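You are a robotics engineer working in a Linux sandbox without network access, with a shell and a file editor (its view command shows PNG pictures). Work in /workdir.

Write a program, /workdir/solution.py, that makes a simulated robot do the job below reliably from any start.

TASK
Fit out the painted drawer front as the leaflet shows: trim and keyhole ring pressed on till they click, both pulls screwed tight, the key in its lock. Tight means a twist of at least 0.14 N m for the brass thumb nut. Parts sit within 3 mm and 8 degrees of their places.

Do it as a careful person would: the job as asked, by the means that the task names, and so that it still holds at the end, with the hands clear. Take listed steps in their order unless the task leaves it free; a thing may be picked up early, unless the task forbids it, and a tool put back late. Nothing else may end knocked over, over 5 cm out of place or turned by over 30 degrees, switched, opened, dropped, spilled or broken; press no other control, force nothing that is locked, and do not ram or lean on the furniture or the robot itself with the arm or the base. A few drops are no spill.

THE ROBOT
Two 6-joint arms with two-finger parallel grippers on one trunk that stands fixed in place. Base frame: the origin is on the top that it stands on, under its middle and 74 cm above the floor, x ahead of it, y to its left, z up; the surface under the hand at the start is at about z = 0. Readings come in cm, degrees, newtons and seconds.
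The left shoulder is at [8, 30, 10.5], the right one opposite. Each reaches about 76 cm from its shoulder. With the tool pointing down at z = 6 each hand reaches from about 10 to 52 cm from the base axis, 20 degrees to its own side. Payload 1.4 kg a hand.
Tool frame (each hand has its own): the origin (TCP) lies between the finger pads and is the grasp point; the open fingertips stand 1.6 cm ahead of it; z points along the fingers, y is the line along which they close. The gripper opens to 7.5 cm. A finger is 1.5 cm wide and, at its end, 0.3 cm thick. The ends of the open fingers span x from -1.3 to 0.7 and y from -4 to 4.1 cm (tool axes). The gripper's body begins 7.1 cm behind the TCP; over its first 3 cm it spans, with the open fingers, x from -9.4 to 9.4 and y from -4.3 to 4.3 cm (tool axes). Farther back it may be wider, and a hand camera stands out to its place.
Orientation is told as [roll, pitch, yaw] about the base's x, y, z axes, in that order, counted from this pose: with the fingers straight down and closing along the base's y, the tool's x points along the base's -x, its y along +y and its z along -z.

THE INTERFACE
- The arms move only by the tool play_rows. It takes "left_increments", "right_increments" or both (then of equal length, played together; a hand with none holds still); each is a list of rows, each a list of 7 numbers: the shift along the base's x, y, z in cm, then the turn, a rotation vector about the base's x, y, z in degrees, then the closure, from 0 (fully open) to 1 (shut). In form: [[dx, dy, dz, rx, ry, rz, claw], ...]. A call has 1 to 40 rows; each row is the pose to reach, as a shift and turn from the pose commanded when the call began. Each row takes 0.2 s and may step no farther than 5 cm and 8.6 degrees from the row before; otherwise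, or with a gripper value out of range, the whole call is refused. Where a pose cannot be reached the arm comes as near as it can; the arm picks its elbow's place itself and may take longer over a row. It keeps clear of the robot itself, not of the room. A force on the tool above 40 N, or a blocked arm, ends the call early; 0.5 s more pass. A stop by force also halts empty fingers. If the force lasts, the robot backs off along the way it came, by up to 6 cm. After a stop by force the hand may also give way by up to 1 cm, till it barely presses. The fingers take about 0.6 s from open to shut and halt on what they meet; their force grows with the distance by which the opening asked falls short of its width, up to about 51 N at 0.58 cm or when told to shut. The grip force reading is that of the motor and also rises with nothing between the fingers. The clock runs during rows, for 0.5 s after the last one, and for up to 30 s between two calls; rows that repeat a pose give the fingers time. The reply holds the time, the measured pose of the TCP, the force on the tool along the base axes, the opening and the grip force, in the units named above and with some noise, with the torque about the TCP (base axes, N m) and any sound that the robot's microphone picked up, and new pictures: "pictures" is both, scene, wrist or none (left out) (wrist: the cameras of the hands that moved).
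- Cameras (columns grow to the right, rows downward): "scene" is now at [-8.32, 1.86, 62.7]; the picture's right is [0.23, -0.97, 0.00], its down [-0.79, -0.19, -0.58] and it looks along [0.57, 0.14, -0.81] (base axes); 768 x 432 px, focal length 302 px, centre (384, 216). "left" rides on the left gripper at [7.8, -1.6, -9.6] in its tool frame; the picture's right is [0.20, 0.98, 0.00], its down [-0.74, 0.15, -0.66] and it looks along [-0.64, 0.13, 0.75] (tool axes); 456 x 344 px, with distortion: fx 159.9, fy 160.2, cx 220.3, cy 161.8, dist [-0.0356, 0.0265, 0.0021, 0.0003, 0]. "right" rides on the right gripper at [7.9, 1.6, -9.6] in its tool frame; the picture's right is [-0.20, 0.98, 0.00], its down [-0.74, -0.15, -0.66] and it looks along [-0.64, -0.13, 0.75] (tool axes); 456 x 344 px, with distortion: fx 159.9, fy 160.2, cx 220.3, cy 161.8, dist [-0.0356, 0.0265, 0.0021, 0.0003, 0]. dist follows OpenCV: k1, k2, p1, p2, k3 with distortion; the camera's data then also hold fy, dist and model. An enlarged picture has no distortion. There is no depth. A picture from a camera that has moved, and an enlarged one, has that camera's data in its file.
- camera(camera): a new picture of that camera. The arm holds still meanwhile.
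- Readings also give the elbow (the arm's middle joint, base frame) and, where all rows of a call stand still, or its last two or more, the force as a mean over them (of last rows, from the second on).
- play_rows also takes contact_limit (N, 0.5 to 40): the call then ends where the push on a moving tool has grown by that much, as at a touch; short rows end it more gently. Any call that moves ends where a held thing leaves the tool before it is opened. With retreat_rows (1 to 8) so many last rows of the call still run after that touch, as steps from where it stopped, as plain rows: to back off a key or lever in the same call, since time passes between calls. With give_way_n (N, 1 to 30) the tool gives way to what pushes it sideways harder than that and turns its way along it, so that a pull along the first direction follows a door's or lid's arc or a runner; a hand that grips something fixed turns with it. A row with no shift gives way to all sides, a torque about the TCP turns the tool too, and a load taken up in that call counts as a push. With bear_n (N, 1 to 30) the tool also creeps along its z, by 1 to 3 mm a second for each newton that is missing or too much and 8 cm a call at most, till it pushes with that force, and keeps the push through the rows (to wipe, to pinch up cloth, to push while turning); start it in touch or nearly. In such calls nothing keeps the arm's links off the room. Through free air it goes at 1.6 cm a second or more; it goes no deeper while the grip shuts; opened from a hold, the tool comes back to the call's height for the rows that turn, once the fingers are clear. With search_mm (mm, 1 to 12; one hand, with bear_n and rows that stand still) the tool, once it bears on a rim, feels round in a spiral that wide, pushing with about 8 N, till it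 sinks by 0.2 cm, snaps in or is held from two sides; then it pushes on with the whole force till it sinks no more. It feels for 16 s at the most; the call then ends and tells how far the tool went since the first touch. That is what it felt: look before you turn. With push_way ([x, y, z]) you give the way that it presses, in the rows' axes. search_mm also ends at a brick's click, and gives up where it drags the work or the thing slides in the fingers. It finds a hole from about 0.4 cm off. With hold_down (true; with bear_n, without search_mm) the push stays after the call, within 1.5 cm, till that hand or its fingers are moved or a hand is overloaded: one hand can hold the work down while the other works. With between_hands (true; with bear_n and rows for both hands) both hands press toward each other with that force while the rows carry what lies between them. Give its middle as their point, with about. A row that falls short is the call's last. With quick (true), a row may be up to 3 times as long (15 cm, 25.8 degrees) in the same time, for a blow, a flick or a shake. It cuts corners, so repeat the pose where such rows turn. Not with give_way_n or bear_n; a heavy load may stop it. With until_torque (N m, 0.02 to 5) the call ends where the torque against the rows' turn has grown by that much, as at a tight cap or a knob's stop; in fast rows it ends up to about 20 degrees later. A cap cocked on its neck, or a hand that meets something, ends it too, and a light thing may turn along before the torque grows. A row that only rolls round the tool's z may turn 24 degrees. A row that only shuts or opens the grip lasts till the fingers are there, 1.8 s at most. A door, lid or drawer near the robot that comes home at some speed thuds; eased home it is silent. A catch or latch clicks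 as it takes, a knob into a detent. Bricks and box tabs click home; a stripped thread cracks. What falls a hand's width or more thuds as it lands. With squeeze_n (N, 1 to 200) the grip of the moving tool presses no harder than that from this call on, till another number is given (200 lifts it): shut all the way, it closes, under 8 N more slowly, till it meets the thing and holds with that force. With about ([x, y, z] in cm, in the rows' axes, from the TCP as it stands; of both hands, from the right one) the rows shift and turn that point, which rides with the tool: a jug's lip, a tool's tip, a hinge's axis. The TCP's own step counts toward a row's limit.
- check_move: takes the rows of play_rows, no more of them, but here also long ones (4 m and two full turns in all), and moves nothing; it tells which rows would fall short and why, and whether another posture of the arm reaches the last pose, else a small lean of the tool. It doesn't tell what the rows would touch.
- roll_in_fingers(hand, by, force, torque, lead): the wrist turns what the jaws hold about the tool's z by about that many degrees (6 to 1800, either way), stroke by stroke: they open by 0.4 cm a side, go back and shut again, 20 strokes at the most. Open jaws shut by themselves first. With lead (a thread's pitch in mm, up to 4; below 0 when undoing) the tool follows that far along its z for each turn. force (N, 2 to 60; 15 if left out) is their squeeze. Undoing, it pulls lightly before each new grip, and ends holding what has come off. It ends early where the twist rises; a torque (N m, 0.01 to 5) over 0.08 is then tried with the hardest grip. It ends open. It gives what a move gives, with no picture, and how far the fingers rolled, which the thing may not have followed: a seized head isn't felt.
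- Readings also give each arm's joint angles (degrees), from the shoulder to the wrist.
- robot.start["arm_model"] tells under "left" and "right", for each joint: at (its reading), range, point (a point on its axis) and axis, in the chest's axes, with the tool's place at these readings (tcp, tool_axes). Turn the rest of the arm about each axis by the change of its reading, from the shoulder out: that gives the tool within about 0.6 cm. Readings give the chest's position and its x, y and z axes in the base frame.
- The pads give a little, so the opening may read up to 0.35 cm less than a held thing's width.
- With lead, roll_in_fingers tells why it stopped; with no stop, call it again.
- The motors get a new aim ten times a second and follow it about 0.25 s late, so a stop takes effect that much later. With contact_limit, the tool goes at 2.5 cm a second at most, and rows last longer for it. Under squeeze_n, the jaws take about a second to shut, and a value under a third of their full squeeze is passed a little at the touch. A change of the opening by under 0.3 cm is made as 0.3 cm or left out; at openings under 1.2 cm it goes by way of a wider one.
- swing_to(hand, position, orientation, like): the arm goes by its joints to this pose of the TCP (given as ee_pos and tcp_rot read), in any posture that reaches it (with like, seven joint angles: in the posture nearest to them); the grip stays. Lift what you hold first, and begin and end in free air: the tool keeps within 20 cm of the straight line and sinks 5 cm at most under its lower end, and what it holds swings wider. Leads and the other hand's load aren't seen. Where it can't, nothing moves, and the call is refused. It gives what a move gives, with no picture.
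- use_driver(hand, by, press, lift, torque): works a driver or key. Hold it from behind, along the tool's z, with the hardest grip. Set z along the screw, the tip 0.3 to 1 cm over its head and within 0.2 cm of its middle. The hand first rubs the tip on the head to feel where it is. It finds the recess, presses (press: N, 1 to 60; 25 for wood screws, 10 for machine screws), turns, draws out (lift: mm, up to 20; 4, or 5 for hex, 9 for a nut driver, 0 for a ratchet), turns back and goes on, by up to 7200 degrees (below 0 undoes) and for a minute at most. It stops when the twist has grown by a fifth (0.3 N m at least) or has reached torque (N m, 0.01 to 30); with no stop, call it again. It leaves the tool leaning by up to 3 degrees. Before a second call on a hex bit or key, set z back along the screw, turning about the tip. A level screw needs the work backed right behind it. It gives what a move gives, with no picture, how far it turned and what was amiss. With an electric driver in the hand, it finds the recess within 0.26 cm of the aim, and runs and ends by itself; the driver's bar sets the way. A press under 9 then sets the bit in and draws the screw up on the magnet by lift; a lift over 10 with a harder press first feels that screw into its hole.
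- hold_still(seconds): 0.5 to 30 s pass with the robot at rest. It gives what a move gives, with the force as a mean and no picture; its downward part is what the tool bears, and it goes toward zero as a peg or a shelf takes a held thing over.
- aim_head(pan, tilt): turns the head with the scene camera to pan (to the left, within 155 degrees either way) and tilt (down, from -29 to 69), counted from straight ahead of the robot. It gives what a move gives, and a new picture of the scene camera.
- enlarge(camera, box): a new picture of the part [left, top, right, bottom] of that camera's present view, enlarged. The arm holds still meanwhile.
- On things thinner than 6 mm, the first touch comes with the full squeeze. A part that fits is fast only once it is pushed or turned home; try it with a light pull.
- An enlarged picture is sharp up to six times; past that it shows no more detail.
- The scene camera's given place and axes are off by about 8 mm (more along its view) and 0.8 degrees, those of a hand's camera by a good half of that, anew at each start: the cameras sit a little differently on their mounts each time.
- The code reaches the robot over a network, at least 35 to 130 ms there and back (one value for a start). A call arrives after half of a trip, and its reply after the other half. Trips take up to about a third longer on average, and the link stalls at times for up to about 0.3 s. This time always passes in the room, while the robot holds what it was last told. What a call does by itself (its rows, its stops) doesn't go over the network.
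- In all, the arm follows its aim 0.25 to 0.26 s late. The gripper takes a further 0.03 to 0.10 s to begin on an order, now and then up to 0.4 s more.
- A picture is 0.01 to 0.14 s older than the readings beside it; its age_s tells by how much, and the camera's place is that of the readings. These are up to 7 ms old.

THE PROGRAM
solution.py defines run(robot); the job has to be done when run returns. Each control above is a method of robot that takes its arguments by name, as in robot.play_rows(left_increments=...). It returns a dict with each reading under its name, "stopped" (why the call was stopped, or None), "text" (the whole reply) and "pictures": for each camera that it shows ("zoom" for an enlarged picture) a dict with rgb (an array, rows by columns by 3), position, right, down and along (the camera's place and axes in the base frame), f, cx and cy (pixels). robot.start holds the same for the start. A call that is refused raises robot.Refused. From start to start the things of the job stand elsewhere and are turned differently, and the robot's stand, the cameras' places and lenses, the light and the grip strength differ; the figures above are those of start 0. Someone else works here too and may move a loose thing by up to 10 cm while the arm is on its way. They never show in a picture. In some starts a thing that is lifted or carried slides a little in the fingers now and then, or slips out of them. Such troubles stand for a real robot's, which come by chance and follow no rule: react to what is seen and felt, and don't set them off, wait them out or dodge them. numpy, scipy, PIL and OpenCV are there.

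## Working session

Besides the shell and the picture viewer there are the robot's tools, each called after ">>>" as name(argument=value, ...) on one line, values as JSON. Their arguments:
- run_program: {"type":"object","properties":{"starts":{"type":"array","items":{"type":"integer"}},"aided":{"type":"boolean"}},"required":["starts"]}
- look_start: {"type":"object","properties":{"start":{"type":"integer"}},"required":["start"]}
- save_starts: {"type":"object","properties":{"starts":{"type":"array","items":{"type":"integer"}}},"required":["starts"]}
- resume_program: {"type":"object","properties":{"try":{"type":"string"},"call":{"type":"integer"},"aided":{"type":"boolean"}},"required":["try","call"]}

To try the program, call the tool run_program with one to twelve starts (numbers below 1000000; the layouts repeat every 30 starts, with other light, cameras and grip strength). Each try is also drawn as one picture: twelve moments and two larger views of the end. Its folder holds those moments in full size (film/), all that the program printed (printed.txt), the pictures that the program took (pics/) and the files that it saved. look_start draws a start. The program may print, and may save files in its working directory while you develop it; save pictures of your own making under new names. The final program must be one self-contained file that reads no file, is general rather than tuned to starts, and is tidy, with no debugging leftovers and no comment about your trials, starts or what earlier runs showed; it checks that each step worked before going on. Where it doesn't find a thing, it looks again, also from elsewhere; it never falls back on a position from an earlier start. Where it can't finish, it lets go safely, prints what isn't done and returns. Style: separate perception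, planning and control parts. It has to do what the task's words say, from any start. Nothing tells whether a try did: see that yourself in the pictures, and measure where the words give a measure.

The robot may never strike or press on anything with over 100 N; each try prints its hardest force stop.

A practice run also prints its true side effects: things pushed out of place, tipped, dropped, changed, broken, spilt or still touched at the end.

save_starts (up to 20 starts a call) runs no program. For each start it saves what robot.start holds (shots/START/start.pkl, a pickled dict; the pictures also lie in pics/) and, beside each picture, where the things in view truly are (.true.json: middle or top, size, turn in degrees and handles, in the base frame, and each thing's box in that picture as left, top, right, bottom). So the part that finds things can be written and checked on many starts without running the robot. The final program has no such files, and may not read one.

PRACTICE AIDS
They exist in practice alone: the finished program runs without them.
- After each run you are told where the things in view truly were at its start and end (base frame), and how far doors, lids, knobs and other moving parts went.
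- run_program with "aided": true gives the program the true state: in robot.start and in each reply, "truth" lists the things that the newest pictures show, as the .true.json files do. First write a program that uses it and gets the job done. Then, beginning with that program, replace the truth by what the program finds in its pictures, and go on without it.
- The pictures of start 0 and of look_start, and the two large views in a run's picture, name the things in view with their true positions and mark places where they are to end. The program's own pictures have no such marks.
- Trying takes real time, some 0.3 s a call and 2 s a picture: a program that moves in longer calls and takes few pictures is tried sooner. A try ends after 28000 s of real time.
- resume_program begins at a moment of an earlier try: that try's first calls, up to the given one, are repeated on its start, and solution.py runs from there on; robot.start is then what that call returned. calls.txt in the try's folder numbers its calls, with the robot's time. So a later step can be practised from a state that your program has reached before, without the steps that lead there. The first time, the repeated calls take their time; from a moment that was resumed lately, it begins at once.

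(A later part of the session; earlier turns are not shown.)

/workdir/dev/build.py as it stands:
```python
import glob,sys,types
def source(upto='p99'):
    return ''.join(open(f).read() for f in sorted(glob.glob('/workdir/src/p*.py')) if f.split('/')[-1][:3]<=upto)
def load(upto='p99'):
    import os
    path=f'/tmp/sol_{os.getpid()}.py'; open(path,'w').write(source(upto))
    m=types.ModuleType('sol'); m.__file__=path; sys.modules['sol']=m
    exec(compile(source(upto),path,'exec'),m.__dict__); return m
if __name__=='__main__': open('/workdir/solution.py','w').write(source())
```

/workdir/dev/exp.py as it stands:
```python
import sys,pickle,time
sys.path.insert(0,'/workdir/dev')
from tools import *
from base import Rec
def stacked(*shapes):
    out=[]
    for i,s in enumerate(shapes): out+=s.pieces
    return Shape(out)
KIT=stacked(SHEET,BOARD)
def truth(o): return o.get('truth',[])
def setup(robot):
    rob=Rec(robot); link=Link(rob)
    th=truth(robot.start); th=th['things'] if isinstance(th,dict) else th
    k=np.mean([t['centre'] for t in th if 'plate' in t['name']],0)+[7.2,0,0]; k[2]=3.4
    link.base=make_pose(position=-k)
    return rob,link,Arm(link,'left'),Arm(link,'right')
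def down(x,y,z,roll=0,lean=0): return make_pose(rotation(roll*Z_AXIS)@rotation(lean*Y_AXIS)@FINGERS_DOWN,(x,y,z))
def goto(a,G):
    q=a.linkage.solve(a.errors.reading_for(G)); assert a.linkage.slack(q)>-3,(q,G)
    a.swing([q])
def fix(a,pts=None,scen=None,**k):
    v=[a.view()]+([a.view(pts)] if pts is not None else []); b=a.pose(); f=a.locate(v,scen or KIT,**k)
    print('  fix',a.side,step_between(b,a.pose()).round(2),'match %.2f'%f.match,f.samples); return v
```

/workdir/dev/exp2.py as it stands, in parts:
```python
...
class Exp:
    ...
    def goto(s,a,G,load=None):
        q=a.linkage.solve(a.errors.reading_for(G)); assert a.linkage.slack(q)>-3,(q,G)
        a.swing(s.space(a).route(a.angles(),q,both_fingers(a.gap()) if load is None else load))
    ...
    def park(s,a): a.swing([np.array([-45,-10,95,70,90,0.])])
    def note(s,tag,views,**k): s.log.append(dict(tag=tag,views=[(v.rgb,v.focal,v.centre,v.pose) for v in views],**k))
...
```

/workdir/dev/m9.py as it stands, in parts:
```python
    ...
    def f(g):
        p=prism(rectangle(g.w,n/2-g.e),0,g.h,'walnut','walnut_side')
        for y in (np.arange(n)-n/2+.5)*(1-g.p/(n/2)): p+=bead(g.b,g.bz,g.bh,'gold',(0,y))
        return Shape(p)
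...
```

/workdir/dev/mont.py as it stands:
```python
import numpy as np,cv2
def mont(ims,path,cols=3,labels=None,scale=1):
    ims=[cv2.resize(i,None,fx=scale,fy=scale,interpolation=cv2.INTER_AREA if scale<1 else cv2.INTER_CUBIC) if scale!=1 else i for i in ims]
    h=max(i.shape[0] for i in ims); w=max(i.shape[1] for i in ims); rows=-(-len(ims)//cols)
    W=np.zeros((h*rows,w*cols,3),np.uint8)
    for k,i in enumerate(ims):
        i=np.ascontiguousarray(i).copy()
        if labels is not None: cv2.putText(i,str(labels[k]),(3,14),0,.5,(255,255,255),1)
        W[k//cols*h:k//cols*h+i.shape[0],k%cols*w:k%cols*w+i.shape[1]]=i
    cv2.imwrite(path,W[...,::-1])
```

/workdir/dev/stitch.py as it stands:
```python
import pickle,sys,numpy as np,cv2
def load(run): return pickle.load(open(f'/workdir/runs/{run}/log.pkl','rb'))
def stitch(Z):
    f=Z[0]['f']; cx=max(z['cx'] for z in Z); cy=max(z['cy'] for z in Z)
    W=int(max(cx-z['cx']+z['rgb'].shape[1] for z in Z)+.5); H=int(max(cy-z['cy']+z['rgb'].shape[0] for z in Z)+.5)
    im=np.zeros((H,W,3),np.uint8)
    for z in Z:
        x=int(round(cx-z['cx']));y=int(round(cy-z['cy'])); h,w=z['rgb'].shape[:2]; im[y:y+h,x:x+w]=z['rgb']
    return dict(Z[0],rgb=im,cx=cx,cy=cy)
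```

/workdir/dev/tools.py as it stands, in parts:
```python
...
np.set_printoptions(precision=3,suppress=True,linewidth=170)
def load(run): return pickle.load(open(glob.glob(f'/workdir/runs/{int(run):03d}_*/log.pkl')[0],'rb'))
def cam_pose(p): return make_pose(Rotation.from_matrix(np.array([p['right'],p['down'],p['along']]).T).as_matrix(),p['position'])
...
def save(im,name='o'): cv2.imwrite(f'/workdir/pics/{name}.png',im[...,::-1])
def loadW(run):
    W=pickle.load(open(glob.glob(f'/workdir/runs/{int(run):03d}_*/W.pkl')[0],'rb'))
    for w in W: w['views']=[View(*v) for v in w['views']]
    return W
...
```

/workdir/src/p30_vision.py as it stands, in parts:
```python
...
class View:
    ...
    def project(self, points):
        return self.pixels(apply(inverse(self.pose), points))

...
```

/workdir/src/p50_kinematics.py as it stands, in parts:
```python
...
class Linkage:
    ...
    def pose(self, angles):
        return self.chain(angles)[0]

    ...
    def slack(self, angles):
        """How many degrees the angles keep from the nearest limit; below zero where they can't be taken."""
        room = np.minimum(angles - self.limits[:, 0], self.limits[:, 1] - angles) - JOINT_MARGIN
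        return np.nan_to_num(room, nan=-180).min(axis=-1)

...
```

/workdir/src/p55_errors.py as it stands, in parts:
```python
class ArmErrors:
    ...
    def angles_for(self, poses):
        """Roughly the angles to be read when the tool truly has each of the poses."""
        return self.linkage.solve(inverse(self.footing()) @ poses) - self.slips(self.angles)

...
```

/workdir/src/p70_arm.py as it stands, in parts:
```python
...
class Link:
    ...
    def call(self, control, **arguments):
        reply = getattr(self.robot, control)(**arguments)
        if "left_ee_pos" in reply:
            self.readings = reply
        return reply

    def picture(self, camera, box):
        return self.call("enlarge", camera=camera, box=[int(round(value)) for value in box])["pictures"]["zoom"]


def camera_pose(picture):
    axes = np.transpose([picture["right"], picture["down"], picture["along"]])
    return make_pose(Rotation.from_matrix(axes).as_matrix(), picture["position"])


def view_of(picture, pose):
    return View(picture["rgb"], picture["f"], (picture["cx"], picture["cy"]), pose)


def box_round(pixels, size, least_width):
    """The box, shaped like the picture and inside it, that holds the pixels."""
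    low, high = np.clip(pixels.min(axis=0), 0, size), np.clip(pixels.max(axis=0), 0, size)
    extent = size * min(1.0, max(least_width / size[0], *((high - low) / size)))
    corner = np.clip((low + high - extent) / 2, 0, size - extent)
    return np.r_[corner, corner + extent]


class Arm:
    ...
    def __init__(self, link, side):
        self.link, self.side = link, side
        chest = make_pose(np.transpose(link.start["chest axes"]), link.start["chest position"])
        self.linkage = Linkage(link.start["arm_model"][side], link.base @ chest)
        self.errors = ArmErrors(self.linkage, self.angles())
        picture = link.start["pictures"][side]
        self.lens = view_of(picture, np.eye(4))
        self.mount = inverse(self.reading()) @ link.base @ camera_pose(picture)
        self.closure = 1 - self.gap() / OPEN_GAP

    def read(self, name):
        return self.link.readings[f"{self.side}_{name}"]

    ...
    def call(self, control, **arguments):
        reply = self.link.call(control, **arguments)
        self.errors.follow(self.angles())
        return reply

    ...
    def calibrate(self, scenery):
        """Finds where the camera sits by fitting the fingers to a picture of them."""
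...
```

>>> resume_program(try="014_start12", call=271, aided=true)

```text
start 12: the program ran to its end; ended at 841 s after 10 calls; force stops 0; side effects: none; picture: runs/015_start12/film.png
truly, at the start (base frame, cm): brass back plate middle [22.0, 36.5, 2.9], turned -90.0 degrees; brass bail pull middle [28.1, 35.5, 2.2], turned -90.0 degrees; brass back plate middle [22.0, -32.5, 2.9], turned -90.0 degrees; brass bail pull middle [28.1, -31.5, 2.2], turned -90.0 degrees; drawer key middle [49.5, -36.5, 4.3], turned -90.0 degrees; long moulding middle [43.8, 2.0, 2.1], turned -90.0 degrees; short moulding middle [40.0, 31.0, 2.1], turned -90.0 degrees; left carved leaf middle [37.3, 40.5, 2.0], turned -90.0 degrees; corner rosette middle [48.5, 27.0, 2.1], turned -90.0 degrees; corner rosette middle [49.3, 33.5, 2.1], turned -90.0 degrees; brass thumb nut middle [31.0, 49.4, 1.0], turned -166.0 degrees; brass thumb nut middle [44.5, 41.0, 2.6], turned 90.0 degrees; long moulding middle [48.6, 2.0, 2.1], turned -90.0 degrees; short moulding middle [17.0, -27.4, 0.7], turned 177.0 degrees; right carved leaf middle [37.3, -36.5, 2.0], turned -90.0 degrees; corner rosette middle [44.1, -25.7, 2.1], turned 102.0 degrees
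truly, at the end (base frame, cm): brass back plate middle [30.8, 15.4, 4.1], turned -90.0 degrees; brass bail pull middle [28.6, 15.4, 4.2], turned -89.0 degrees; brass back plate middle [22.0, -32.5, 2.9], turned -90.0 degrees; brass bail pull middle [28.1, -31.5, 2.2], turned -90.0 degrees; drawer key middle [29.5, 2.1, 5.1], turned -91.0 degrees; long moulding middle [43.8, 2.0, 2.1], turned -90.0 degrees; short moulding middle [40.0, 31.0, 2.1], turned -90.0 degrees; left carved leaf middle [37.3, 40.5, 2.0], turned -90.0 degrees; corner rosette middle [48.5, 27.0, 2.1], turned -90.0 degrees; corner rosette middle [49.3, 33.5, 2.1], turned -90.0 degrees; brass thumb nut middle [31.0, 49.4, 1.0], turned -166.0 degrees; brass thumb nut middle [30.8, 18.7, 5.7], turned 57.0 degrees; long moulding middle [48.6, 2.0, 2.1], turned -90.0 degrees; short moulding middle [17.0, -27.4, 0.7], turned 177.0 degrees; right carved leaf middle [37.3, -36.5, 2.0], turned -90.0 degrees; corner rosette middle [44.1, -25.7, 2.1], turned 102.0 degrees
103.50891900062561 584.3 [31.08, 19.1, 6.58] [-1.1, 1.2, -124.9] [-0.02, -0.02, 0.01] None ['fingers rolled: 181.0', 'strokes: 3'] ['stopped', 'text', 't', 'chest position', 'chest axes', 'head pan, tilt', 'fingers rolled', 'strokes', 'truth', 'pictures']
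[]
114.2316906452179 648.4 [31.09, 19.12, 6.5] [-1.2, 0.9, -127.8] [-0.02, 0.02, 0.0] None ['fingers rolled: 181.0', 'strokes: 3'] ['stopped', 'text', 't', 'chest position', 'chest axes', 'head pan, tilt', 'fingers rolled', 'strokes', 'truth', 'pictures']
[]
112.03636384010315 711.0 [30.99, 19.25, 6.34] [-1.1, 0.7, -125.9] [0.02, 0.03, 0.01] None ['fingers rolled: 186.0', 'strokes: 3'] ['stopped', 'text', 't', 'chest position', 'chest axes', 'head pan, tilt', 'fingers rolled', 'strokes', 'truth', 'pictures']
[]
117.05548739433289 773.9 [30.7, 19.02, 6.19] [-1.4, 1.3, -124.6] [-0.03, -0.03, 0.0] None ['fingers rolled: 180.0', 'strokes: 2'] ['stopped', 'text', 't', 'chest position', 'chest axes', 'head pan, tilt', 'fingers rolled', 'strokes', 'truth', 'pictures']
[]
149.83416271209717 841.2 [30.83, 19.12, 6.55] [0.8, -1.1, 56.6] [0.0, -0.03, -0.01] the twist at the wrist rose to the torque asked for ['fingers rolled: 181.0', 'strokes: 4', 'stopped: the twist at the wrist rose to the torque asked for'] ['stopped', 'text', 't', 'chest position', 'chest axes', 'head pan, tilt', 'fingers rolled', 'strokes', 'truth', 'pictures']
[]
t: 841.2
left_ee_pos: [30.83, 19.12, 6.55]
left_tcp_rot: [0.8, -1.1, 56.6]
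left_contact_force: [-0.2, 0.5, 0.4]
left_mean force: [0.1, -0.07, -0.01]
left_moment: [0.0, -0.03, -0.01]
left_finger_gap: 7.45
left_grasp_force: 0.1
left_joint angles: [15.6, 4.1, 0.0, 113.8, 62.6, 91.3, 72.2]
left_elbow: [9.81, 28.91, 36.79]
right_ee_pos: [25.37, -49.29, 20.65]
right_tcp_rot: [0.4, -24.2, -44.7]
right_contact_force: [0.3, -0.5, -0.3]
right_mean force: [0.06, 0.11, 0.04]
right_moment: [0.04, 0.01, -0.02]
right_finger_gap: 1.43
right_grasp_force: 0.0
right_joint angles: [-45.2, -9.8, 0.0, 95.4, 70.2, 89.4, -0.4]
right_elbow: [4.21, -28.19, 36.49]
chest position: [0.02, -0.0, 10.51]
chest axes: [[1.0, 0.0, 0.0], [0.0, 1.0, 0.0], [0.0, 0.0, 1.0]]
head pan, tilt: [4.2, 58.3]
fingers rolled: 181.0
strokes: 4
stopped: the twist at the wrist rose to the torque asked for
```

```bash
cd /workdir/dev; cat > t.py <<'E'
from tools import *
for run in (10,12,13):
    L=load(run); t=0; acc={}
    for n,k,o in L[1:]:
        dt=o.get('t',t)-t; t=o.get('t',t); key=n+(' bear' if 'bear_n' in k else ' limit' if 'contact_limit' in k else '')
        a=acc.setdefault(key,[0,0,0]); a[0]+=1; a[1]+=dt; a[2]+=o['_wall']
    print(run,{k:np.round(v,1).tolist() for k,v in acc.items()})
print(L[0][2]['arm_model']['left']['range'],L[0][2]['arm_model']['right']['range'])
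t=0
for n,k,o in L[1:90]:
    if n=='play_rows': print(len(list(k.values())[0]),round(o['t']-t,1),round(o['_wall'],1),end=' | ')
    t=o.get('t',t)
E
python3 t.py; nproc; uptime
```

```text
10 {'play_rows': [88.0, 86.5, 60.4], 'enlarge': [98.0, 0.0, 43.1], 'play_rows limit': [2.0, 4.4, 5.3], 'play_rows bear': [4.0, 13.3, 42.9]}
12 {'play_rows': [64.0, 103.3, 129.8], 'enlarge': [132.0, 0.0, 72.6], 'play_rows limit': [4.0, 8.0, 17.3], 'play_rows bear': [20.0, 57.1, 216.7]}
13 {'play_rows': [83.0, 140.0, 186.4], 'enlarge': [158.0, 0.0, 97.6], 'play_rows limit': [16.0, 22.4, 60.9], 'play_rows bear': [7.0, 19.9, 89.6], 'roll_in_fingers': [1.0, 51.6, 107.0]}
[[-148.0, 173.0], [-88.0, 118.0], [0.0, 0.0], [2.0, 175.0], [-88.0, 88.0], [2.0, 178.0], [-118.0, 118.0]] [[-148.0, 173.0], [-88.0, 118.0], [0.0, 0.0], [2.0, 175.0], [-88.0, 88.0], [2.0, 178.0], [-118.0, 118.0]]
6 1.8 1.5 | 14 3.7 2.8 | 7 2.0 1.7 | 16 4.2 2.8 | 18 4.5 3.5 | 2 1.1 0.8 | 2 1.3 0.9 | 2 1.2 1.6 | 1 0.8 2.2 | 2 1.4 1.4 | 2 1.2 1.4 | 2 1.2 1.5 | 18 4.3 5.5 | 2 1.1 1.3 | 1 1.0 1.1 | 1 1.1 1.0 | 1 1.0 1.1 | 11 1.2 1.4 | 10 2.9 8.8 | 10 2.8 11.8 | 10 2.8 12.2 | 10 2.9 13.0 | 10 2.8 12.1 | 10 2.9 13.6 | 2 1.1 5.7 | 3 1.2 3.2 | 3 1.5 1.2 | 23 5.4 4.5 | 2 1.1 1.0 | 2 1.3 0.9 | 2 1.1 1.0 | 1 0.8 0.7 | 2 1.9 7.6 | 2 1.2 2.8 | 3 1.6 2.0 | 12 3.0 4.9 | 2 1.1 1.6 | 2
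 23:24:13 up  5:36,  0 users,  load average: 0.16, 0.03, 0.01
```

```bash
cd /workdir
cat > solution.py <<'E'
import sys
sys.path.insert(0,'/workdir/dev')
from exp2 import *
def run(robot):
    t0=time.time(); print('wall start',t0)
    rob,link,L,R=setup(robot)
    try:
        W=Exp(rob,L,R); W.park(L); W.park(R)
        r=link.call('aim_head',pan=0,tilt=58)
        k=-link.base[:3,3]
        r=link.call('aim_head',pan=float(np.degrees(np.arctan2(k[1],k[0]+8))),tilt=56); p=r['pictures']['scene']; print(p['rgb'].shape,p['f'],'dist' in p)
        v=view_of(p,link.base@camera_pose(p))
        for xs in ((-24,6),(2,34)):
            for ys in ((-58,-17),(-21,21),(17,58)):
                pts=np.array([(x,y,-2) for x in xs for y in ys]); link.picture('scene',box_round(v.project(pts),v.size,128))
        for a,g in ((L,1),(R,-1)):
            y=np.clip(g*14,g*30-k[1]-25,g*30-k[1]+25)
            goto(a,down(3,np.clip(y,-16,16),9)); f=a.calibrate(KIT); print('mount',a.mount[:3,3],f.match); fix(a)
            for x,y,z in ((2,g*34,17),):
                best=min(((a.linkage.slack(a.errors.angles_for(down(x,y,z,roll,lean)))<3)*100+abs(roll)/30+abs(lean)/10,roll,lean) for roll in range(-60,61,15) for lean in range(-40,11,5))
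                W.goto(a,down(x,y,z,*best[1:])); vs=fix(a)
                for box in ((0,20,240,200),(216,20,456,200),(100,100,356,293)): vs.append(view_of(link.picture(a.side,box),vs[0].pose))
                W.note('survey',vs,tool=a.pose(),gap=a.gap(),side=a.side)
            W.park(a)
    finally: rob.save(); pickle.dump(W.log,open('W.pkl','wb')); print('wall',time.time()-t0,'robot',link.readings['t'])
E
```

```text
(no output)
```

>>> run_program(starts=[0,1,2,3,4,5,6,7], aided=true)

```text
start 0: the program ran to its end; ended at 26 s after 28 calls; force stops 0; side effects: none; picture: runs/016_start0/film.png
truly, at the start (base frame, cm): brass back plate middle [22.0, 36.5, 2.9], turned -90.0 degrees; brass bail pull middle [28.1, 35.5, 2.2], turned -90.0 degrees; brass back plate middle [22.0, -32.5, 2.9], turned -90.0 degrees; brass bail pull middle [28.1, -31.5, 2.2], turned -90.0 degrees; drawer key middle [49.5, -36.5, 4.3], turned -90.0 degrees; long moulding middle [43.8, 2.0, 2.1], turned -90.0 degrees; short moulding middle [40.0, 31.0, 2.1], turned -90.0 degrees; left carved leaf middle [35.6, 39.8, 2.0], turned 154.0 degrees; corner rosette middle [42.9, 25.6, 2.1], turned 111.0 degrees; corner rosette middle [49.3, 33.5, 2.1], turned -90.0 degrees; brass thumb nut middle [44.5, 35.5, 2.6], turned 90.0 degrees; brass thumb nut middle [27.9, 46.6, 1.1], turned 173.0 degrees; long moulding middle [48.6, 2.0, 2.1], turned -90.0 degrees; short moulding middle [14.6, -20.5, 0.7], turned -170.0 degrees; right carved leaf middle [38.1, -38.1, 2.0], turned -33.0 degrees; corner rosette middle [44.0, -24.0, 2.1], turned 53.0 degrees
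truly, at the end (base frame, cm): brass back plate middle [22.0, 36.5, 2.9], turned -90.0 degrees; brass bail pull middle [28.1, 35.5, 2.2], turned -90.0 degrees; brass back plate middle [22.0, -32.5, 2.9], turned -90.0 degrees; brass bail pull middle [28.1, -31.5, 2.2], turned -90.0 degrees; drawer key middle [49.5, -36.5, 4.3], turned -90.0 degrees; long moulding middle [43.8, 2.0, 2.1], turned -90.0 degrees; short moulding middle [40.0, 31.0, 2.1], turned -90.0 degrees; left carved leaf middle [35.6, 39.8, 2.0], turned 154.0 degrees; corner rosette middle [42.9, 25.6, 2.1], turned 111.0 degrees; corner rosette middle [49.3, 33.5, 2.1], turned -90.0 degrees; brass thumb nut middle [44.5, 35.5, 2.6], turned 90.0 degrees; brass thumb nut middle [27.9, 46.6, 1.1], turned 173.0 degrees; long moulding middle [48.6, 2.0, 2.1], turned -90.0 degrees; short moulding middle [14.6, -20.5, 0.7], turned -170.0 degrees; right carved leaf middle [38.1, -38.1, 2.0], turned -33.0 degrees; corner rosette middle [44.0, -24.0, 2.1], turned 53.0 degrees
wall start 1798673154.7631447
(432, 768, 3) 301.9 False
mount [ 8.097 -1.914 -9.95 ] 0.8128476761145836
  fix left [-0.09  0.06 -0.19 -0.59  0.79  1.95] match 0.96 923
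  fix left [ 0.25 -0.14 -0.03 -0.68 -0.2   0.37] match 0.95 458
mount [  7.824   1.468 -10.462] 0.7401571097451766
  fix right [-0.    0.16 -0.15  0.49 -0.94  2.44] match 0.95 891
  fix right [-0.36  0.09  0.08 -0.09 -0.13  0.32] match 0.94 496
wall 44.34530282020569 robot 26.0

start 1: the program crashed; ended at 17 s after 19 calls; force stops 0; side effects: none; picture: runs/016_start1/film.png
truly, at the start (base frame, cm): brass back plate middle [22.0, 51.5, 2.9], turned -90.0 degrees; brass bail pull middle [28.1, 50.5, 2.2], turned -90.0 degrees; brass back plate middle [22.0, -17.5, 2.9], turned -90.0 degrees; brass bail pull middle [28.1, -16.5, 2.2], turned -90.0 degrees; drawer key middle [49.5, -21.5, 4.3], turned -90.0 degrees; long moulding middle [43.8, 17.0, 2.1], turned -90.0 degrees; short moulding middle [40.0, 46.0, 2.1], turned -90.0 degrees; left carved leaf middle [37.3, 55.5, 2.0], turned -90.0 degrees; corner rosette middle [48.5, 42.0, 2.1], turned -90.0 degrees; corner rosette middle [49.3, 48.5, 2.1], turned -90.0 degrees; brass thumb nut middle [52.8, 43.6, 1.2], turned -164.0 degrees; brass thumb nut middle [49.7, 62.6, 1.0], turned 36.0 degrees; long moulding middle [48.6, 17.0, 2.1], turned -90.0 degrees; short moulding middle [40.0, -12.0, 2.1], turned -90.0 degrees; right carved leaf middle [37.3, -21.5, 2.0], turned -90.0 degrees; corner rosette middle [50.3, -11.1, 2.1], turned -79.0 degrees
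truly, at the end (base frame, cm): brass back plate middle [22.0, 51.5, 2.9], turned -90.0 degrees; brass bail pull middle [28.1, 50.5, 2.2], turned -90.0 degrees; brass back plate middle [22.0, -17.5, 2.9], turned -90.0 degrees; brass bail pull middle [28.1, -16.5, 2.2], turned -90.0 degrees; drawer key middle [49.5, -21.5, 4.3], turned -90.0 degrees; long moulding middle [43.8, 17.0, 2.1], turned -90.0 degrees; short moulding middle [40.0, 46.0, 2.1], turned -90.0 degrees; left carved leaf middle [37.3, 55.5, 2.0], turned -90.0 degrees; corner rosette middle [48.5, 42.0, 2.1], turned -90.0 degrees; corner rosette middle [49.3, 48.5, 2.1], turned -90.0 degrees; brass thumb nut middle [52.8, 43.6, 1.2], turned -164.0 degrees; brass thumb nut middle [49.7, 62.6, 1.0], turned 36.0 degrees; long moulding middle [48.6, 17.0, 2.1], turned -90.0 degrees; short moulding middle [40.0, -12.0, 2.1], turned -90.0 degrees; right carved leaf middle [37.3, -21.5, 2.0], turned -90.0 degrees; corner rosette middle [50.3, -11.1, 2.1], turned -79.0 degrees
wall start 1798673157.6347198
(432, 768, 3) 331.6 False
mount [  8.424  -1.678 -10.054] 0.8050882528769433
  fix left [ 0.05 -0.09 -0.16 -1.44 -1.57  6.08] match 0.95 950
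  fix left [ 0.81 -0.04 -0.03 -0.99 -0.31  0.12] match 0.95 439
wall 29.883224964141846 robot 16.9
Traceback (most recent call last):
  File "solution.py", line 18, in run
    goto(a,down(3,np.clip(y,-16,16),9)); f=a.calibrate(KIT); print('mount',a.mount[:3,3],f.match); fix(a)
    ~~~~^^^^^^^^^^^^^^^^^^^^^^^^^^^^^^^
  File "/workdir/dev/exp.py", line 19, in goto
    q=a.linkage.solve(a.errors.reading_for(G)); assert a.linkage.slack(q)>-3,(q,G)
                                                       ^^^^^^^^^^^^^^^^^^^^^
AssertionError: (array([45.344, 40.074, 50.563, 89.356, 90.004, 45.341]), array([[ -1.,   0.,   0.,   3.],
       [  0.,   1.,   0., -16.],
       [  0.,   0.,  -1.,   9.],
       [  0.,   0.,   0.,   1.]]))

start 2: the program ran to its end; ended at 28 s after 28 calls; force stops 0; side effects: none; picture: runs/016_start2/film.png
truly, at the start (base frame, cm): brass back plate middle [17.0, 41.5, 2.9], turned -90.0 degrees; brass bail pull middle [23.1, 40.5, 2.2], turned -90.0 degrees; brass back plate middle [17.0, -27.5, 2.9], turned -90.0 degrees; brass bail pull middle [23.1, -26.5, 2.2], turned -90.0 degrees; drawer key middle [44.5, -31.5, 4.3], turned -90.0 degrees; long moulding middle [38.8, 7.0, 2.1], turned -90.0 degrees; short moulding middle [35.0, 36.0, 2.1], turned -90.0 degrees; left carved leaf middle [32.3, 45.5, 2.0], turned -90.0 degrees; corner rosette middle [43.5, 32.0, 2.1], turned -90.0 degrees; corner rosette middle [44.3, 38.5, 2.1], turned -90.0 degrees; brass thumb nut middle [38.8, 51.6, 1.1], turned 3.0 degrees; brass thumb nut middle [37.8, 32.5, 2.6], turned -104.0 degrees; long moulding middle [43.6, 7.0, 2.1], turned -90.0 degrees; short moulding middle [35.0, -22.0, 2.1], turned -90.0 degrees; right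 carved leaf middle [32.2, -33.2, 2.0], turned -52.0 degrees; corner rosette middle [46.0, -19.4, 2.1], turned -6.0 degrees
truly, at the end (base frame, cm): brass back plate middle [17.0, 41.5, 2.9], turned -90.0 degrees; brass bail pull middle [23.1, 40.5, 2.2], turned -90.0 degrees; brass back plate middle [17.0, -27.5, 2.9], turned -90.0 degrees; brass bail pull middle [23.1, -26.5, 2.2], turned -90.0 degrees; drawer key middle [44.5, -31.5, 4.3], turned -90.0 degrees; long moulding middle [38.8, 7.0, 2.1], turned -90.0 degrees; short moulding middle [35.0, 36.0, 2.1], turned -90.0 degrees; left carved leaf middle [32.3, 45.5, 2.0], turned -90.0 degrees; corner rosette middle [43.5, 32.0, 2.1], turned -90.0 degrees; corner rosette middle [44.3, 38.5, 2.1], turned -90.0 degrees; brass thumb nut middle [38.8, 51.6, 1.1], turned 3.0 degrees; brass thumb nut middle [37.8, 32.5, 2.6], turned -104.0 degrees; long moulding middle [43.6, 7.0, 2.1], turned -90.0 degrees; short moulding middle [35.0, -22.0, 2.1], turned -90.0 degrees; right carved leaf middle [32.2, -33.2, 2.0], turned -52.0 degrees; corner rosette middle [46.0, -19.4, 2.1], turned -6.0 degrees
wall start 1798673116.6506786
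(432, 768, 3) 269.0 False
mount [ 8.438 -1.119 -9.827] 0.8741420793480933
  fix left [-0.01  0.01 -0.19 -0.21 -0.2   0.21] match 0.96 902
  fix left [ 0.01 -0.13 -0.   -0.61 -0.18 -0.19] match 0.95 443
mount [ 7.566  1.199 -9.061] 0.8857675997056715
  fix right [-0.06  0.39 -0.17  0.44 -1.37  0.02] match 0.95 936
  fix right [-0.16  0.07  0.13  0.04 -0.09  0.21] match 0.95 468
wall 56.16507315635681 robot 27.5

start 3: the program ran to its end; ended at 28 s after 28 calls; force stops 0; side effects: none; picture: runs/016_start3/film.png
truly, at the start (base frame, cm): brass back plate middle [22.0, 46.5, 2.9], turned -90.0 degrees; brass bail pull middle [28.1, 45.5, 2.2], turned -90.0 degrees; brass back plate middle [22.0, -22.5, 2.9], turned -90.0 degrees; brass bail pull middle [28.1, -21.5, 2.2], turned -90.0 degrees; drawer key middle [49.5, -26.5, 4.3], turned -90.0 degrees; long moulding middle [43.8, 12.0, 2.1], turned -90.0 degrees; short moulding middle [40.0, 41.0, 2.1], turned -90.0 degrees; left carved leaf middle [37.3, 50.5, 2.0], turned -90.0 degrees; corner rosette middle [47.6, 36.5, 2.1], turned -162.0 degrees; corner rosette middle [41.5, 36.3, 2.1], turned 171.0 degrees; brass thumb nut middle [38.0, 44.6, 2.6], turned -82.0 degrees; brass thumb nut middle [44.3, 55.2, 1.2], turned -101.0 degrees; long moulding middle [48.6, 12.0, 2.1], turned -90.0 degrees; short moulding middle [40.0, -17.0, 2.1], turned -90.0 degrees; right carved leaf middle [38.1, -24.6, 2.0], turned 75.0 degrees; corner rosette middle [50.6, -13.6, 2.1], turned -74.0 degrees
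truly, at the end (base frame, cm): brass back plate middle [22.0, 46.5, 2.9], turned -90.0 degrees; brass bail pull middle [28.1, 45.5, 2.2], turned -90.0 degrees; brass back plate middle [22.0, -22.5, 2.9], turned -90.0 degrees; brass bail pull middle [28.1, -21.5, 2.2], turned -90.0 degrees; drawer key middle [49.5, -26.5, 4.3], turned -90.0 degrees; long moulding middle [43.8, 12.0, 2.1], turned -90.0 degrees; short moulding middle [40.0, 41.0, 2.1], turned -90.0 degrees; left carved leaf middle [37.3, 50.5, 2.0], turned -90.0 degrees; corner rosette middle [47.6, 36.5, 2.1], turned -162.0 degrees; corner rosette middle [41.5, 36.3, 2.1], turned 171.0 degrees; brass thumb nut middle [38.0, 44.6, 2.6], turned -82.0 degrees; brass thumb nut middle [44.3, 55.2, 1.2], turned -101.0 degrees; long moulding middle [48.6, 12.0, 2.1], turned -90.0 degrees; short moulding middle [40.0, -17.0, 2.1], turned -90.0 degrees; right carved leaf middle [38.1, -24.6, 2.0], turned 75.0 degrees; corner rosette middle [50.6, -13.6, 2.1], turned -74.0 degrees
wall start 1798673156.568886
(432, 768, 3) 307.9 False
mount [  8.078  -1.399 -10.233] 0.803099824122167
  fix left [ 0.07  0.05 -0.1  -0.21 -0.54 -2.79] match 0.93 865
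  fix left [-0.46 -0.21 -0.12 -0.16  0.15 -0.22] match 0.93 452
mount [ 8.744  2.108 -9.834] 0.8481999153381188
  fix right [ 0.6  -0.88 -0.33 -5.   -0.39  1.11] match 0.95 844
  fix right [-0.26  0.14 -0.29  0.28  0.3   0.1 ] match 0.93 527
wall 46.26252508163452 robot 28.4

start 4: the program crashed; ended at 0 s after 1 calls; force stops 0; side effects: none; picture: runs/016_start4/film.png
truly, at the start (base frame, cm): brass back plate middle [22.0, 56.5, 2.9], turned -90.0 degrees; brass bail pull middle [28.1, 55.5, 2.2], turned -90.0 degrees; brass back plate middle [22.0, -12.5, 2.9], turned -90.0 degrees; brass bail pull middle [28.1, -11.5, 2.2], turned -90.0 degrees; drawer key middle [49.5, -16.5, 4.3], turned -90.0 degrees; long moulding middle [43.8, 22.0, 2.1], turned -90.0 degrees; short moulding middle [40.0, 51.0, 2.1], turned -90.0 degrees; left carved leaf middle [37.3, 60.5, 2.0], turned -90.0 degrees; corner rosette middle [48.5, 47.0, 2.1], turned -90.0 degrees; corner rosette middle [49.3, 53.5, 2.1], turned -90.0 degrees; brass thumb nut middle [44.5, 55.5, 2.6], turned 90.0 degrees; brass thumb nut middle [46.8, 67.0, 0.9], turned -121.0 degrees; long moulding middle [48.6, 22.0, 2.1], turned -90.0 degrees; short moulding middle [40.0, -7.0, 2.1], turned -90.0 degrees; right carved leaf middle [36.0, -15.3, 2.0], turned 103.0 degrees; corner rosette middle [49.5, -2.6, 2.1], turned -157.0 degrees
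truly, at the end (base frame, cm): brass back plate middle [22.0, 56.5, 2.9], turned -90.0 degrees; brass bail pull middle [28.1, 55.5, 2.2], turned -90.0 degrees; brass back plate middle [22.0, -12.5, 2.9], turned -90.0 degrees; brass bail pull middle [28.1, -11.5, 2.2], turned -90.0 degrees; drawer key middle [49.5, -16.5, 4.3], turned -90.0 degrees; long moulding middle [43.8, 22.0, 2.1], turned -90.0 degrees; short moulding middle [40.0, 51.0, 2.1], turned -90.0 degrees; left carved leaf middle [37.3, 60.5, 2.0], turned -90.0 degrees; corner rosette middle [48.5, 47.0, 2.1], turned -90.0 degrees; corner rosette middle [49.3, 53.5, 2.1], turned -90.0 degrees; brass thumb nut middle [44.5, 55.5, 2.6], turned 90.0 degrees; brass thumb nut middle [46.8, 67.0, 0.9], turned -121.0 degrees; long moulding middle [48.6, 22.0, 2.1], turned -90.0 degrees; short moulding middle [40.0, -7.0, 2.1], turned -90.0 degrees; right carved leaf middle [36.0, -15.3, 2.0], turned 103.0 degrees; corner rosette middle [49.5, -2.6, 2.1], turned -157.0 degrees
wall start 1798673117.835478
wall 0.04231905937194824 robot 0.0
Traceback (most recent call last):
  File "solution.py", line 8, in run
    W=Exp(rob,L,R); W.park(L); W.park(R)
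                    ~~~~~~^^^
  File "/workdir/dev/exp2.py", line 30, in park
    def park(s,a): a.swing([np.array([-45,-10,95,70,90,0.])])
                   ~~~~~~~^^^^^^^^^^^^^^^^^^^^^^^^^^^^^^^^^^^
  File "/tmp/sol_3565.py", line 1047, in swing
    reply = self.play([step_between(poses[first], pose) for pose in poses[first + 1:first + 41]])
  File "/tmp/sol_3565.py", line 1021, in play
    return self.call("play_rows", **{f"{self.side}_increments": rows}, **options)
           ~~~~~~~~~^^^^^^^^^^^^^^^^^^^^^^^^^^^^^^^^^^^^^^^^^^^^^^^^^^^^^^^^^^^^^
  File "/tmp/sol_3565.py", line 1013, in call
    reply = self.link.call(control, **arguments)
  File "/tmp/sol_3565.py", line 953, in call
    reply = getattr(self.robot, control)(**arguments)
  File "/workdir/dev/base.py", line 42, in g
    t=time.time(); o=f(**k); o['_wall']=time.time()-t; s.log.append((n,k,o))
                     ~^^^^^
Refused: -0.0013333333333334085 is not a number from 0 to 1

start 5: the program crashed; ended at 9 s after 10 calls; force stops 0; side effects: none; picture: runs/016_start5/film.png
truly, at the start (base frame, cm): brass back plate middle [22.0, 16.5, 2.9], turned -90.0 degrees; brass bail pull middle [28.1, 15.5, 2.2], turned -90.0 degrees; brass back plate middle [22.0, -52.5, 2.9], turned -90.0 degrees; brass bail pull middle [28.1, -51.5, 2.2], turned -90.0 degrees; drawer key middle [49.5, -56.5, 4.3], turned -90.0 degrees; long moulding middle [43.8, -18.0, 2.1], turned -90.0 degrees; short moulding middle [40.0, 11.0, 2.1], turned -90.0 degrees; left carved leaf middle [37.3, 20.5, 2.0], turned -90.0 degrees; corner rosette middle [48.5, 7.0, 2.1], turned -90.0 degrees; corner rosette middle [49.3, 13.5, 2.1], turned -90.0 degrees; brass thumb nut middle [54.1, 26.6, 1.1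], turned -164.0 degrees; brass thumb nut middle [29.8, 25.4, 1.2], turned 51.0 degrees; long moulding middle [48.6, -18.0, 2.1], turned -90.0 degrees; short moulding middle [15.4, -54.7, 1.4], turned 146.0 degrees; right carved leaf middle [37.8, -58.4, 2.0], turned 29.0 degrees; corner rosette middle [48.5, -43.0, 2.1], turned -90.0 degrees
truly, at the end (base frame, cm): brass back plate middle [22.0, 16.5, 2.9], turned -90.0 degrees; brass bail pull middle [28.1, 15.5, 2.2], turned -90.0 degrees; brass back plate middle [22.0, -52.5, 2.9], turned -90.0 degrees; brass bail pull middle [28.1, -51.5, 2.2], turned -90.0 degrees; drawer key middle [49.5, -56.5, 4.3], turned -90.0 degrees; long moulding middle [43.8, -18.0, 2.1], turned -90.0 degrees; short moulding middle [40.0, 11.0, 2.1], turned -90.0 degrees; left carved leaf middle [37.3, 20.5, 2.0], turned -90.0 degrees; corner rosette middle [48.5, 7.0, 2.1], turned -90.0 degrees; corner rosette middle [49.3, 13.5, 2.1], turned -90.0 degrees; brass thumb nut middle [54.1, 26.6, 1.1], turned -164.0 degrees; brass thumb nut middle [29.8, 25.4, 1.2], turned 51.0 degrees; long moulding middle [48.6, -18.0, 2.1], turned -90.0 degrees; short moulding middle [15.4, -54.7, 1.4], turned 146.0 degrees; right carved leaf middle [37.8, -58.4, 2.0], turned 29.0 degrees; corner rosette middle [48.5, -43.0, 2.1], turned -90.0 degrees
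wall start 1798673158.515694
(432, 768, 3) 292.2 False
wall 17.886412858963013 robot 8.1
Traceback (most recent call last):
  File "solution.py", line 18, in run
    goto(a,down(3,np.clip(y,-16,16),9)); f=a.calibrate(KIT); print('mount',a.mount[:3,3],f.match); fix(a)
    ~~~~^^^^^^^^^^^^^^^^^^^^^^^^^^^^^^^
  File "/workdir/dev/exp.py", line 19, in goto
    q=a.linkage.solve(a.errors.reading_for(G)); assert a.linkage.slack(q)>-3,(q,G)
                                                       ^^^^^^^^^^^^^^^^^^^^^
AssertionError: (array([46.265, 42.764, 45.925, 91.318, 89.998, 46.259]), array([[-1.,  0.,  0.,  3.],
       [ 0.,  1.,  0., 16.],
       [ 0.,  0., -1.,  9.],
       [ 0.,  0.,  0.,  1.]]))

start 6: the program crashed; ended at 16 s after 19 calls; force stops 0; side effects: none; picture: runs/016_start6/film.png
truly, at the start (base frame, cm): brass back plate middle [22.0, 56.5, 2.9], turned -90.0 degrees; brass bail pull middle [28.1, 55.5, 2.2], turned -90.0 degrees; brass back plate middle [22.0, -12.5, 2.9], turned -90.0 degrees; brass bail pull middle [28.1, -11.5, 2.2], turned -90.0 degrees; drawer key middle [49.5, -16.5, 4.3], turned -90.0 degrees; long moulding middle [43.8, 22.0, 2.1], turned -90.0 degrees; short moulding middle [40.0, 51.0, 2.1], turned -90.0 degrees; left carved leaf middle [37.3, 60.5, 2.0], turned -90.0 degrees; corner rosette middle [48.5, 47.0, 2.1], turned -90.0 degrees; corner rosette middle [49.3, 53.5, 2.1], turned -90.0 degrees; brass thumb nut middle [49.1, 65.2, 1.2], turned 153.0 degrees; brass thumb nut middle [41.1, 46.7, 2.6], turned 164.0 degrees; long moulding middle [48.6, 22.0, 2.1], turned -90.0 degrees; short moulding middle [40.0, -7.0, 2.1], turned -90.0 degrees; right carved leaf middle [37.3, -16.5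, 2.0], turned -90.0 degrees; corner rosette middle [43.8, -2.4, 2.1], turned -42.0 degrees
truly, at the end (base frame, cm): brass back plate middle [22.0, 56.5, 2.9], turned -90.0 degrees; brass bail pull middle [28.1, 55.5, 2.2], turned -90.0 degrees; brass back plate middle [22.0, -12.5, 2.9], turned -90.0 degrees; brass bail pull middle [28.1, -11.5, 2.2], turned -90.0 degrees; drawer key middle [49.5, -16.5, 4.3], turned -90.0 degrees; long moulding middle [43.8, 22.0, 2.1], turned -90.0 degrees; short moulding middle [40.0, 51.0, 2.1], turned -90.0 degrees; left carved leaf middle [37.3, 60.5, 2.0], turned -90.0 degrees; corner rosette middle [48.5, 47.0, 2.1], turned -90.0 degrees; corner rosette middle [49.3, 53.5, 2.1], turned -90.0 degrees; brass thumb nut middle [49.1, 65.2, 1.2], turned 153.0 degrees; brass thumb nut middle [41.1, 46.7, 2.6], turned 164.0 degrees; long moulding middle [48.6, 22.0, 2.1], turned -90.0 degrees; short moulding middle [40.0, -7.0, 2.1], turned -90.0 degrees; right carved leaf middle [37.3, -16.5, 2.0], turned -90.0 degrees; corner rosette middle [43.8, -2.4, 2.1], turned -42.0 degrees
wall start 1798673116.570633
(432, 768, 3) 282.9 False
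mount [ 7.803 -1.92  -9.455] 0.8530636406080851
  fix left [-0.01  0.11 -0.06 -0.7  -1.72 -1.46] match 0.95 907
  fix left [-0.23 -0.01 -0.1   0.13  0.06 -0.23] match 0.94 456
wall 33.38557028770447 robot 16.4
Traceback (most recent call last):
  File "solution.py", line 18, in run
    goto(a,down(3,np.clip(y,-16,16),9)); f=a.calibrate(KIT); print('mount',a.mount[:3,3],f.match); fix(a)
    ~~~~^^^^^^^^^^^^^^^^^^^^^^^^^^^^^^^
  File "/workdir/dev/exp.py", line 19, in goto
    q=a.linkage.solve(a.errors.reading_for(G)); assert a.linkage.slack(q)>-3,(q,G)
                                                       ^^^^^^^^^^^^^^^^^^^^^
AssertionError: (array([49.653,    nan,    nan,    nan, 89.998, 49.654]), array([[ -1.,   0.,   0.,   3.],
       [  0.,   1.,   0., -16.],
       [  0.,   0.,  -1.,   9.],
       [  0.,   0.,   0.,   1.]]))

start 7: the program ran to its end; ended at 27 s after 28 calls; force stops 0; side effects: none; picture: runs/016_start7/film.png
truly, at the start (base frame, cm): brass back plate middle [22.0, 46.5, 2.9], turned -90.0 degrees; brass bail pull middle [28.1, 45.5, 2.2], turned -90.0 degrees; brass back plate middle [22.0, -22.5, 2.9], turned -90.0 degrees; brass bail pull middle [28.1, -21.5, 2.2], turned -90.0 degrees; drawer key middle [49.5, -26.5, 4.3], turned -90.0 degrees; long moulding middle [43.8, 12.0, 2.1], turned -90.0 degrees; short moulding middle [40.0, 41.0, 2.1], turned -90.0 degrees; left carved leaf middle [36.9, 52.0, 2.0], turned 52.0 degrees; corner rosette middle [45.1, 36.2, 2.1], turned 95.0 degrees; corner rosette middle [50.2, 44.7, 2.1], turned -69.0 degrees; brass thumb nut middle [53.9, 38.8, 1.1], turned -93.0 degrees; brass thumb nut middle [44.5, 51.0, 2.6], turned 90.0 degrees; long moulding middle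 [48.6, 12.0, 2.1], turned -90.0 degrees; short moulding middle [40.0, -17.0, 2.1], turned -90.0 degrees; right carved leaf middle [37.3, -26.5, 2.0], turned -90.0 degrees; corner rosette middle [48.5, -13.0, 2.1], turned -90.0 degrees
truly, at the end (base frame, cm): brass back plate middle [22.0, 46.5, 2.9], turned -90.0 degrees; brass bail pull middle [28.1, 45.5, 2.2], turned -90.0 degrees; brass back plate middle [22.0, -22.5, 2.9], turned -90.0 degrees; brass bail pull middle [28.1, -21.5, 2.2], turned -90.0 degrees; drawer key middle [49.5, -26.5, 4.3], turned -90.0 degrees; long moulding middle [43.8, 12.0, 2.1], turned -90.0 degrees; short moulding middle [40.0, 41.0, 2.1], turned -90.0 degrees; left carved leaf middle [36.9, 52.0, 2.0], turned 52.0 degrees; corner rosette middle [45.1, 36.2, 2.1], turned 95.0 degrees; corner rosette middle [50.2, 44.7, 2.1], turned -69.0 degrees; brass thumb nut middle [53.9, 38.8, 1.1], turned -93.0 degrees; brass thumb nut middle [44.5, 51.0, 2.6], turned 90.0 degrees; long moulding middle [48.6, 12.0, 2.1], turned -90.0 degrees; short moulding middle [40.0, -17.0, 2.1], turned -90.0 degrees; right carved leaf middle [37.3, -26.5, 2.0], turned -90.0 degrees; corner rosette middle [48.5, -13.0, 2.1], turned -90.0 degrees
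wall start 1798673116.5254805
(432, 768, 3) 355.5 False
mount [ 7.475 -1.8   -9.416] 0.8441027651362967
  fix left [-0.01  0.02 -0.05 -0.96  0.62 -1.8 ] match 0.96 882
  fix left [-0.39 -0.31 -0.11 -0.09  0.16 -0.26] match 0.94 462
mount [ 7.306  1.783 -9.912] 0.7386610464132266
  fix right [ 0.18  0.06 -0.33 -1.12 -0.86 -3.08] match 0.97 824
  fix right [ 0.16  0.14 -0.01  0.53  0.15 -0.03] match 0.96 489
wall 51.773677825927734 robot 27.1
```

```bash
cd /workdir; grep -h wall runs/0{16,17,18,19,20,21,22,23}*/printed.txt
```

```text
wall start 1798673154.7631447
wall 44.34530282020569 robot 26.0
wall start 1798673157.6347198
wall 29.883224964141846 robot 16.9
wall start 1798673116.6506786
wall 56.16507315635681 robot 27.5
wall start 1798673156.568886
wall 46.26252508163452 robot 28.4
wall start 1798673117.835478
wall 0.04231905937194824 robot 0.0
    t=time.time(); o=f(**k); o['_wall']=time.time()-t; s.log.append((n,k,o))
wall start 1798673158.515694
wall 17.886412858963013 robot 8.1
wall start 1798673116.570633
wall 33.38557028770447 robot 16.4
wall start 1798673116.5254805
wall 51.773677825927734 robot 27.1grep: runs/017*/printed.txt: No such file or directory
grep: runs/018*/printed.txt: No such file or directory
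grep: runs/019*/printed.txt: No such file or directory
grep: runs/020*/printed.txt: No such file or directory
grep: runs/021*/printed.txt: No such file or directory
grep: runs/022*/printed.txt: No such file or directory
grep: runs/023*/printed.txt: No such file or directory
```

```bash
cd /workdir/dev
python3 - <<'E'
s=open('tools.py').read()
s=s.replace("def load(run): return pickle.load(open(glob.glob(f'/workdir/runs/{int(run):03d}_*/log.pkl')[0],'rb'))","def rundir(run,start='*'): return glob.glob(f'/workdir/runs/{int(run):03d}_start{start}')[0]\ndef load(run,start='*'): return pickle.load(open(rundir(run,start)+'/log.pkl','rb'))")
s=s.replace("def loadW(run):\n    W=pickle.load(open(glob.glob(f'/workdir/runs/{int(run):03d}_*/W.pkl')[0],'rb'))","def loadW(run,start='*'):\n    W=pickle.load(open(rundir(run,start)+'/W.pkl','rb'))")
open('tools.py','w').write(s)
E
sed -i 's/self.closure = 1 - self.gap() \/ OPEN_GAP/self.closure = max(0.0, 1 - self.gap() \/ OPEN_GAP)/' ../src/p70_arm.py
cat > t.py <<'E'
from tools import *
ims=[]
for s in (0,1,2,3,5,6):
    L=load(16,s); ims.append([o for n,k,o in L if n=='aim_head'][1]['pictures']['scene']['rgb'])
mont(ims,'/workdir/pics/w.png',2)
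E
python3 t.py
```

```text
(no output)
```

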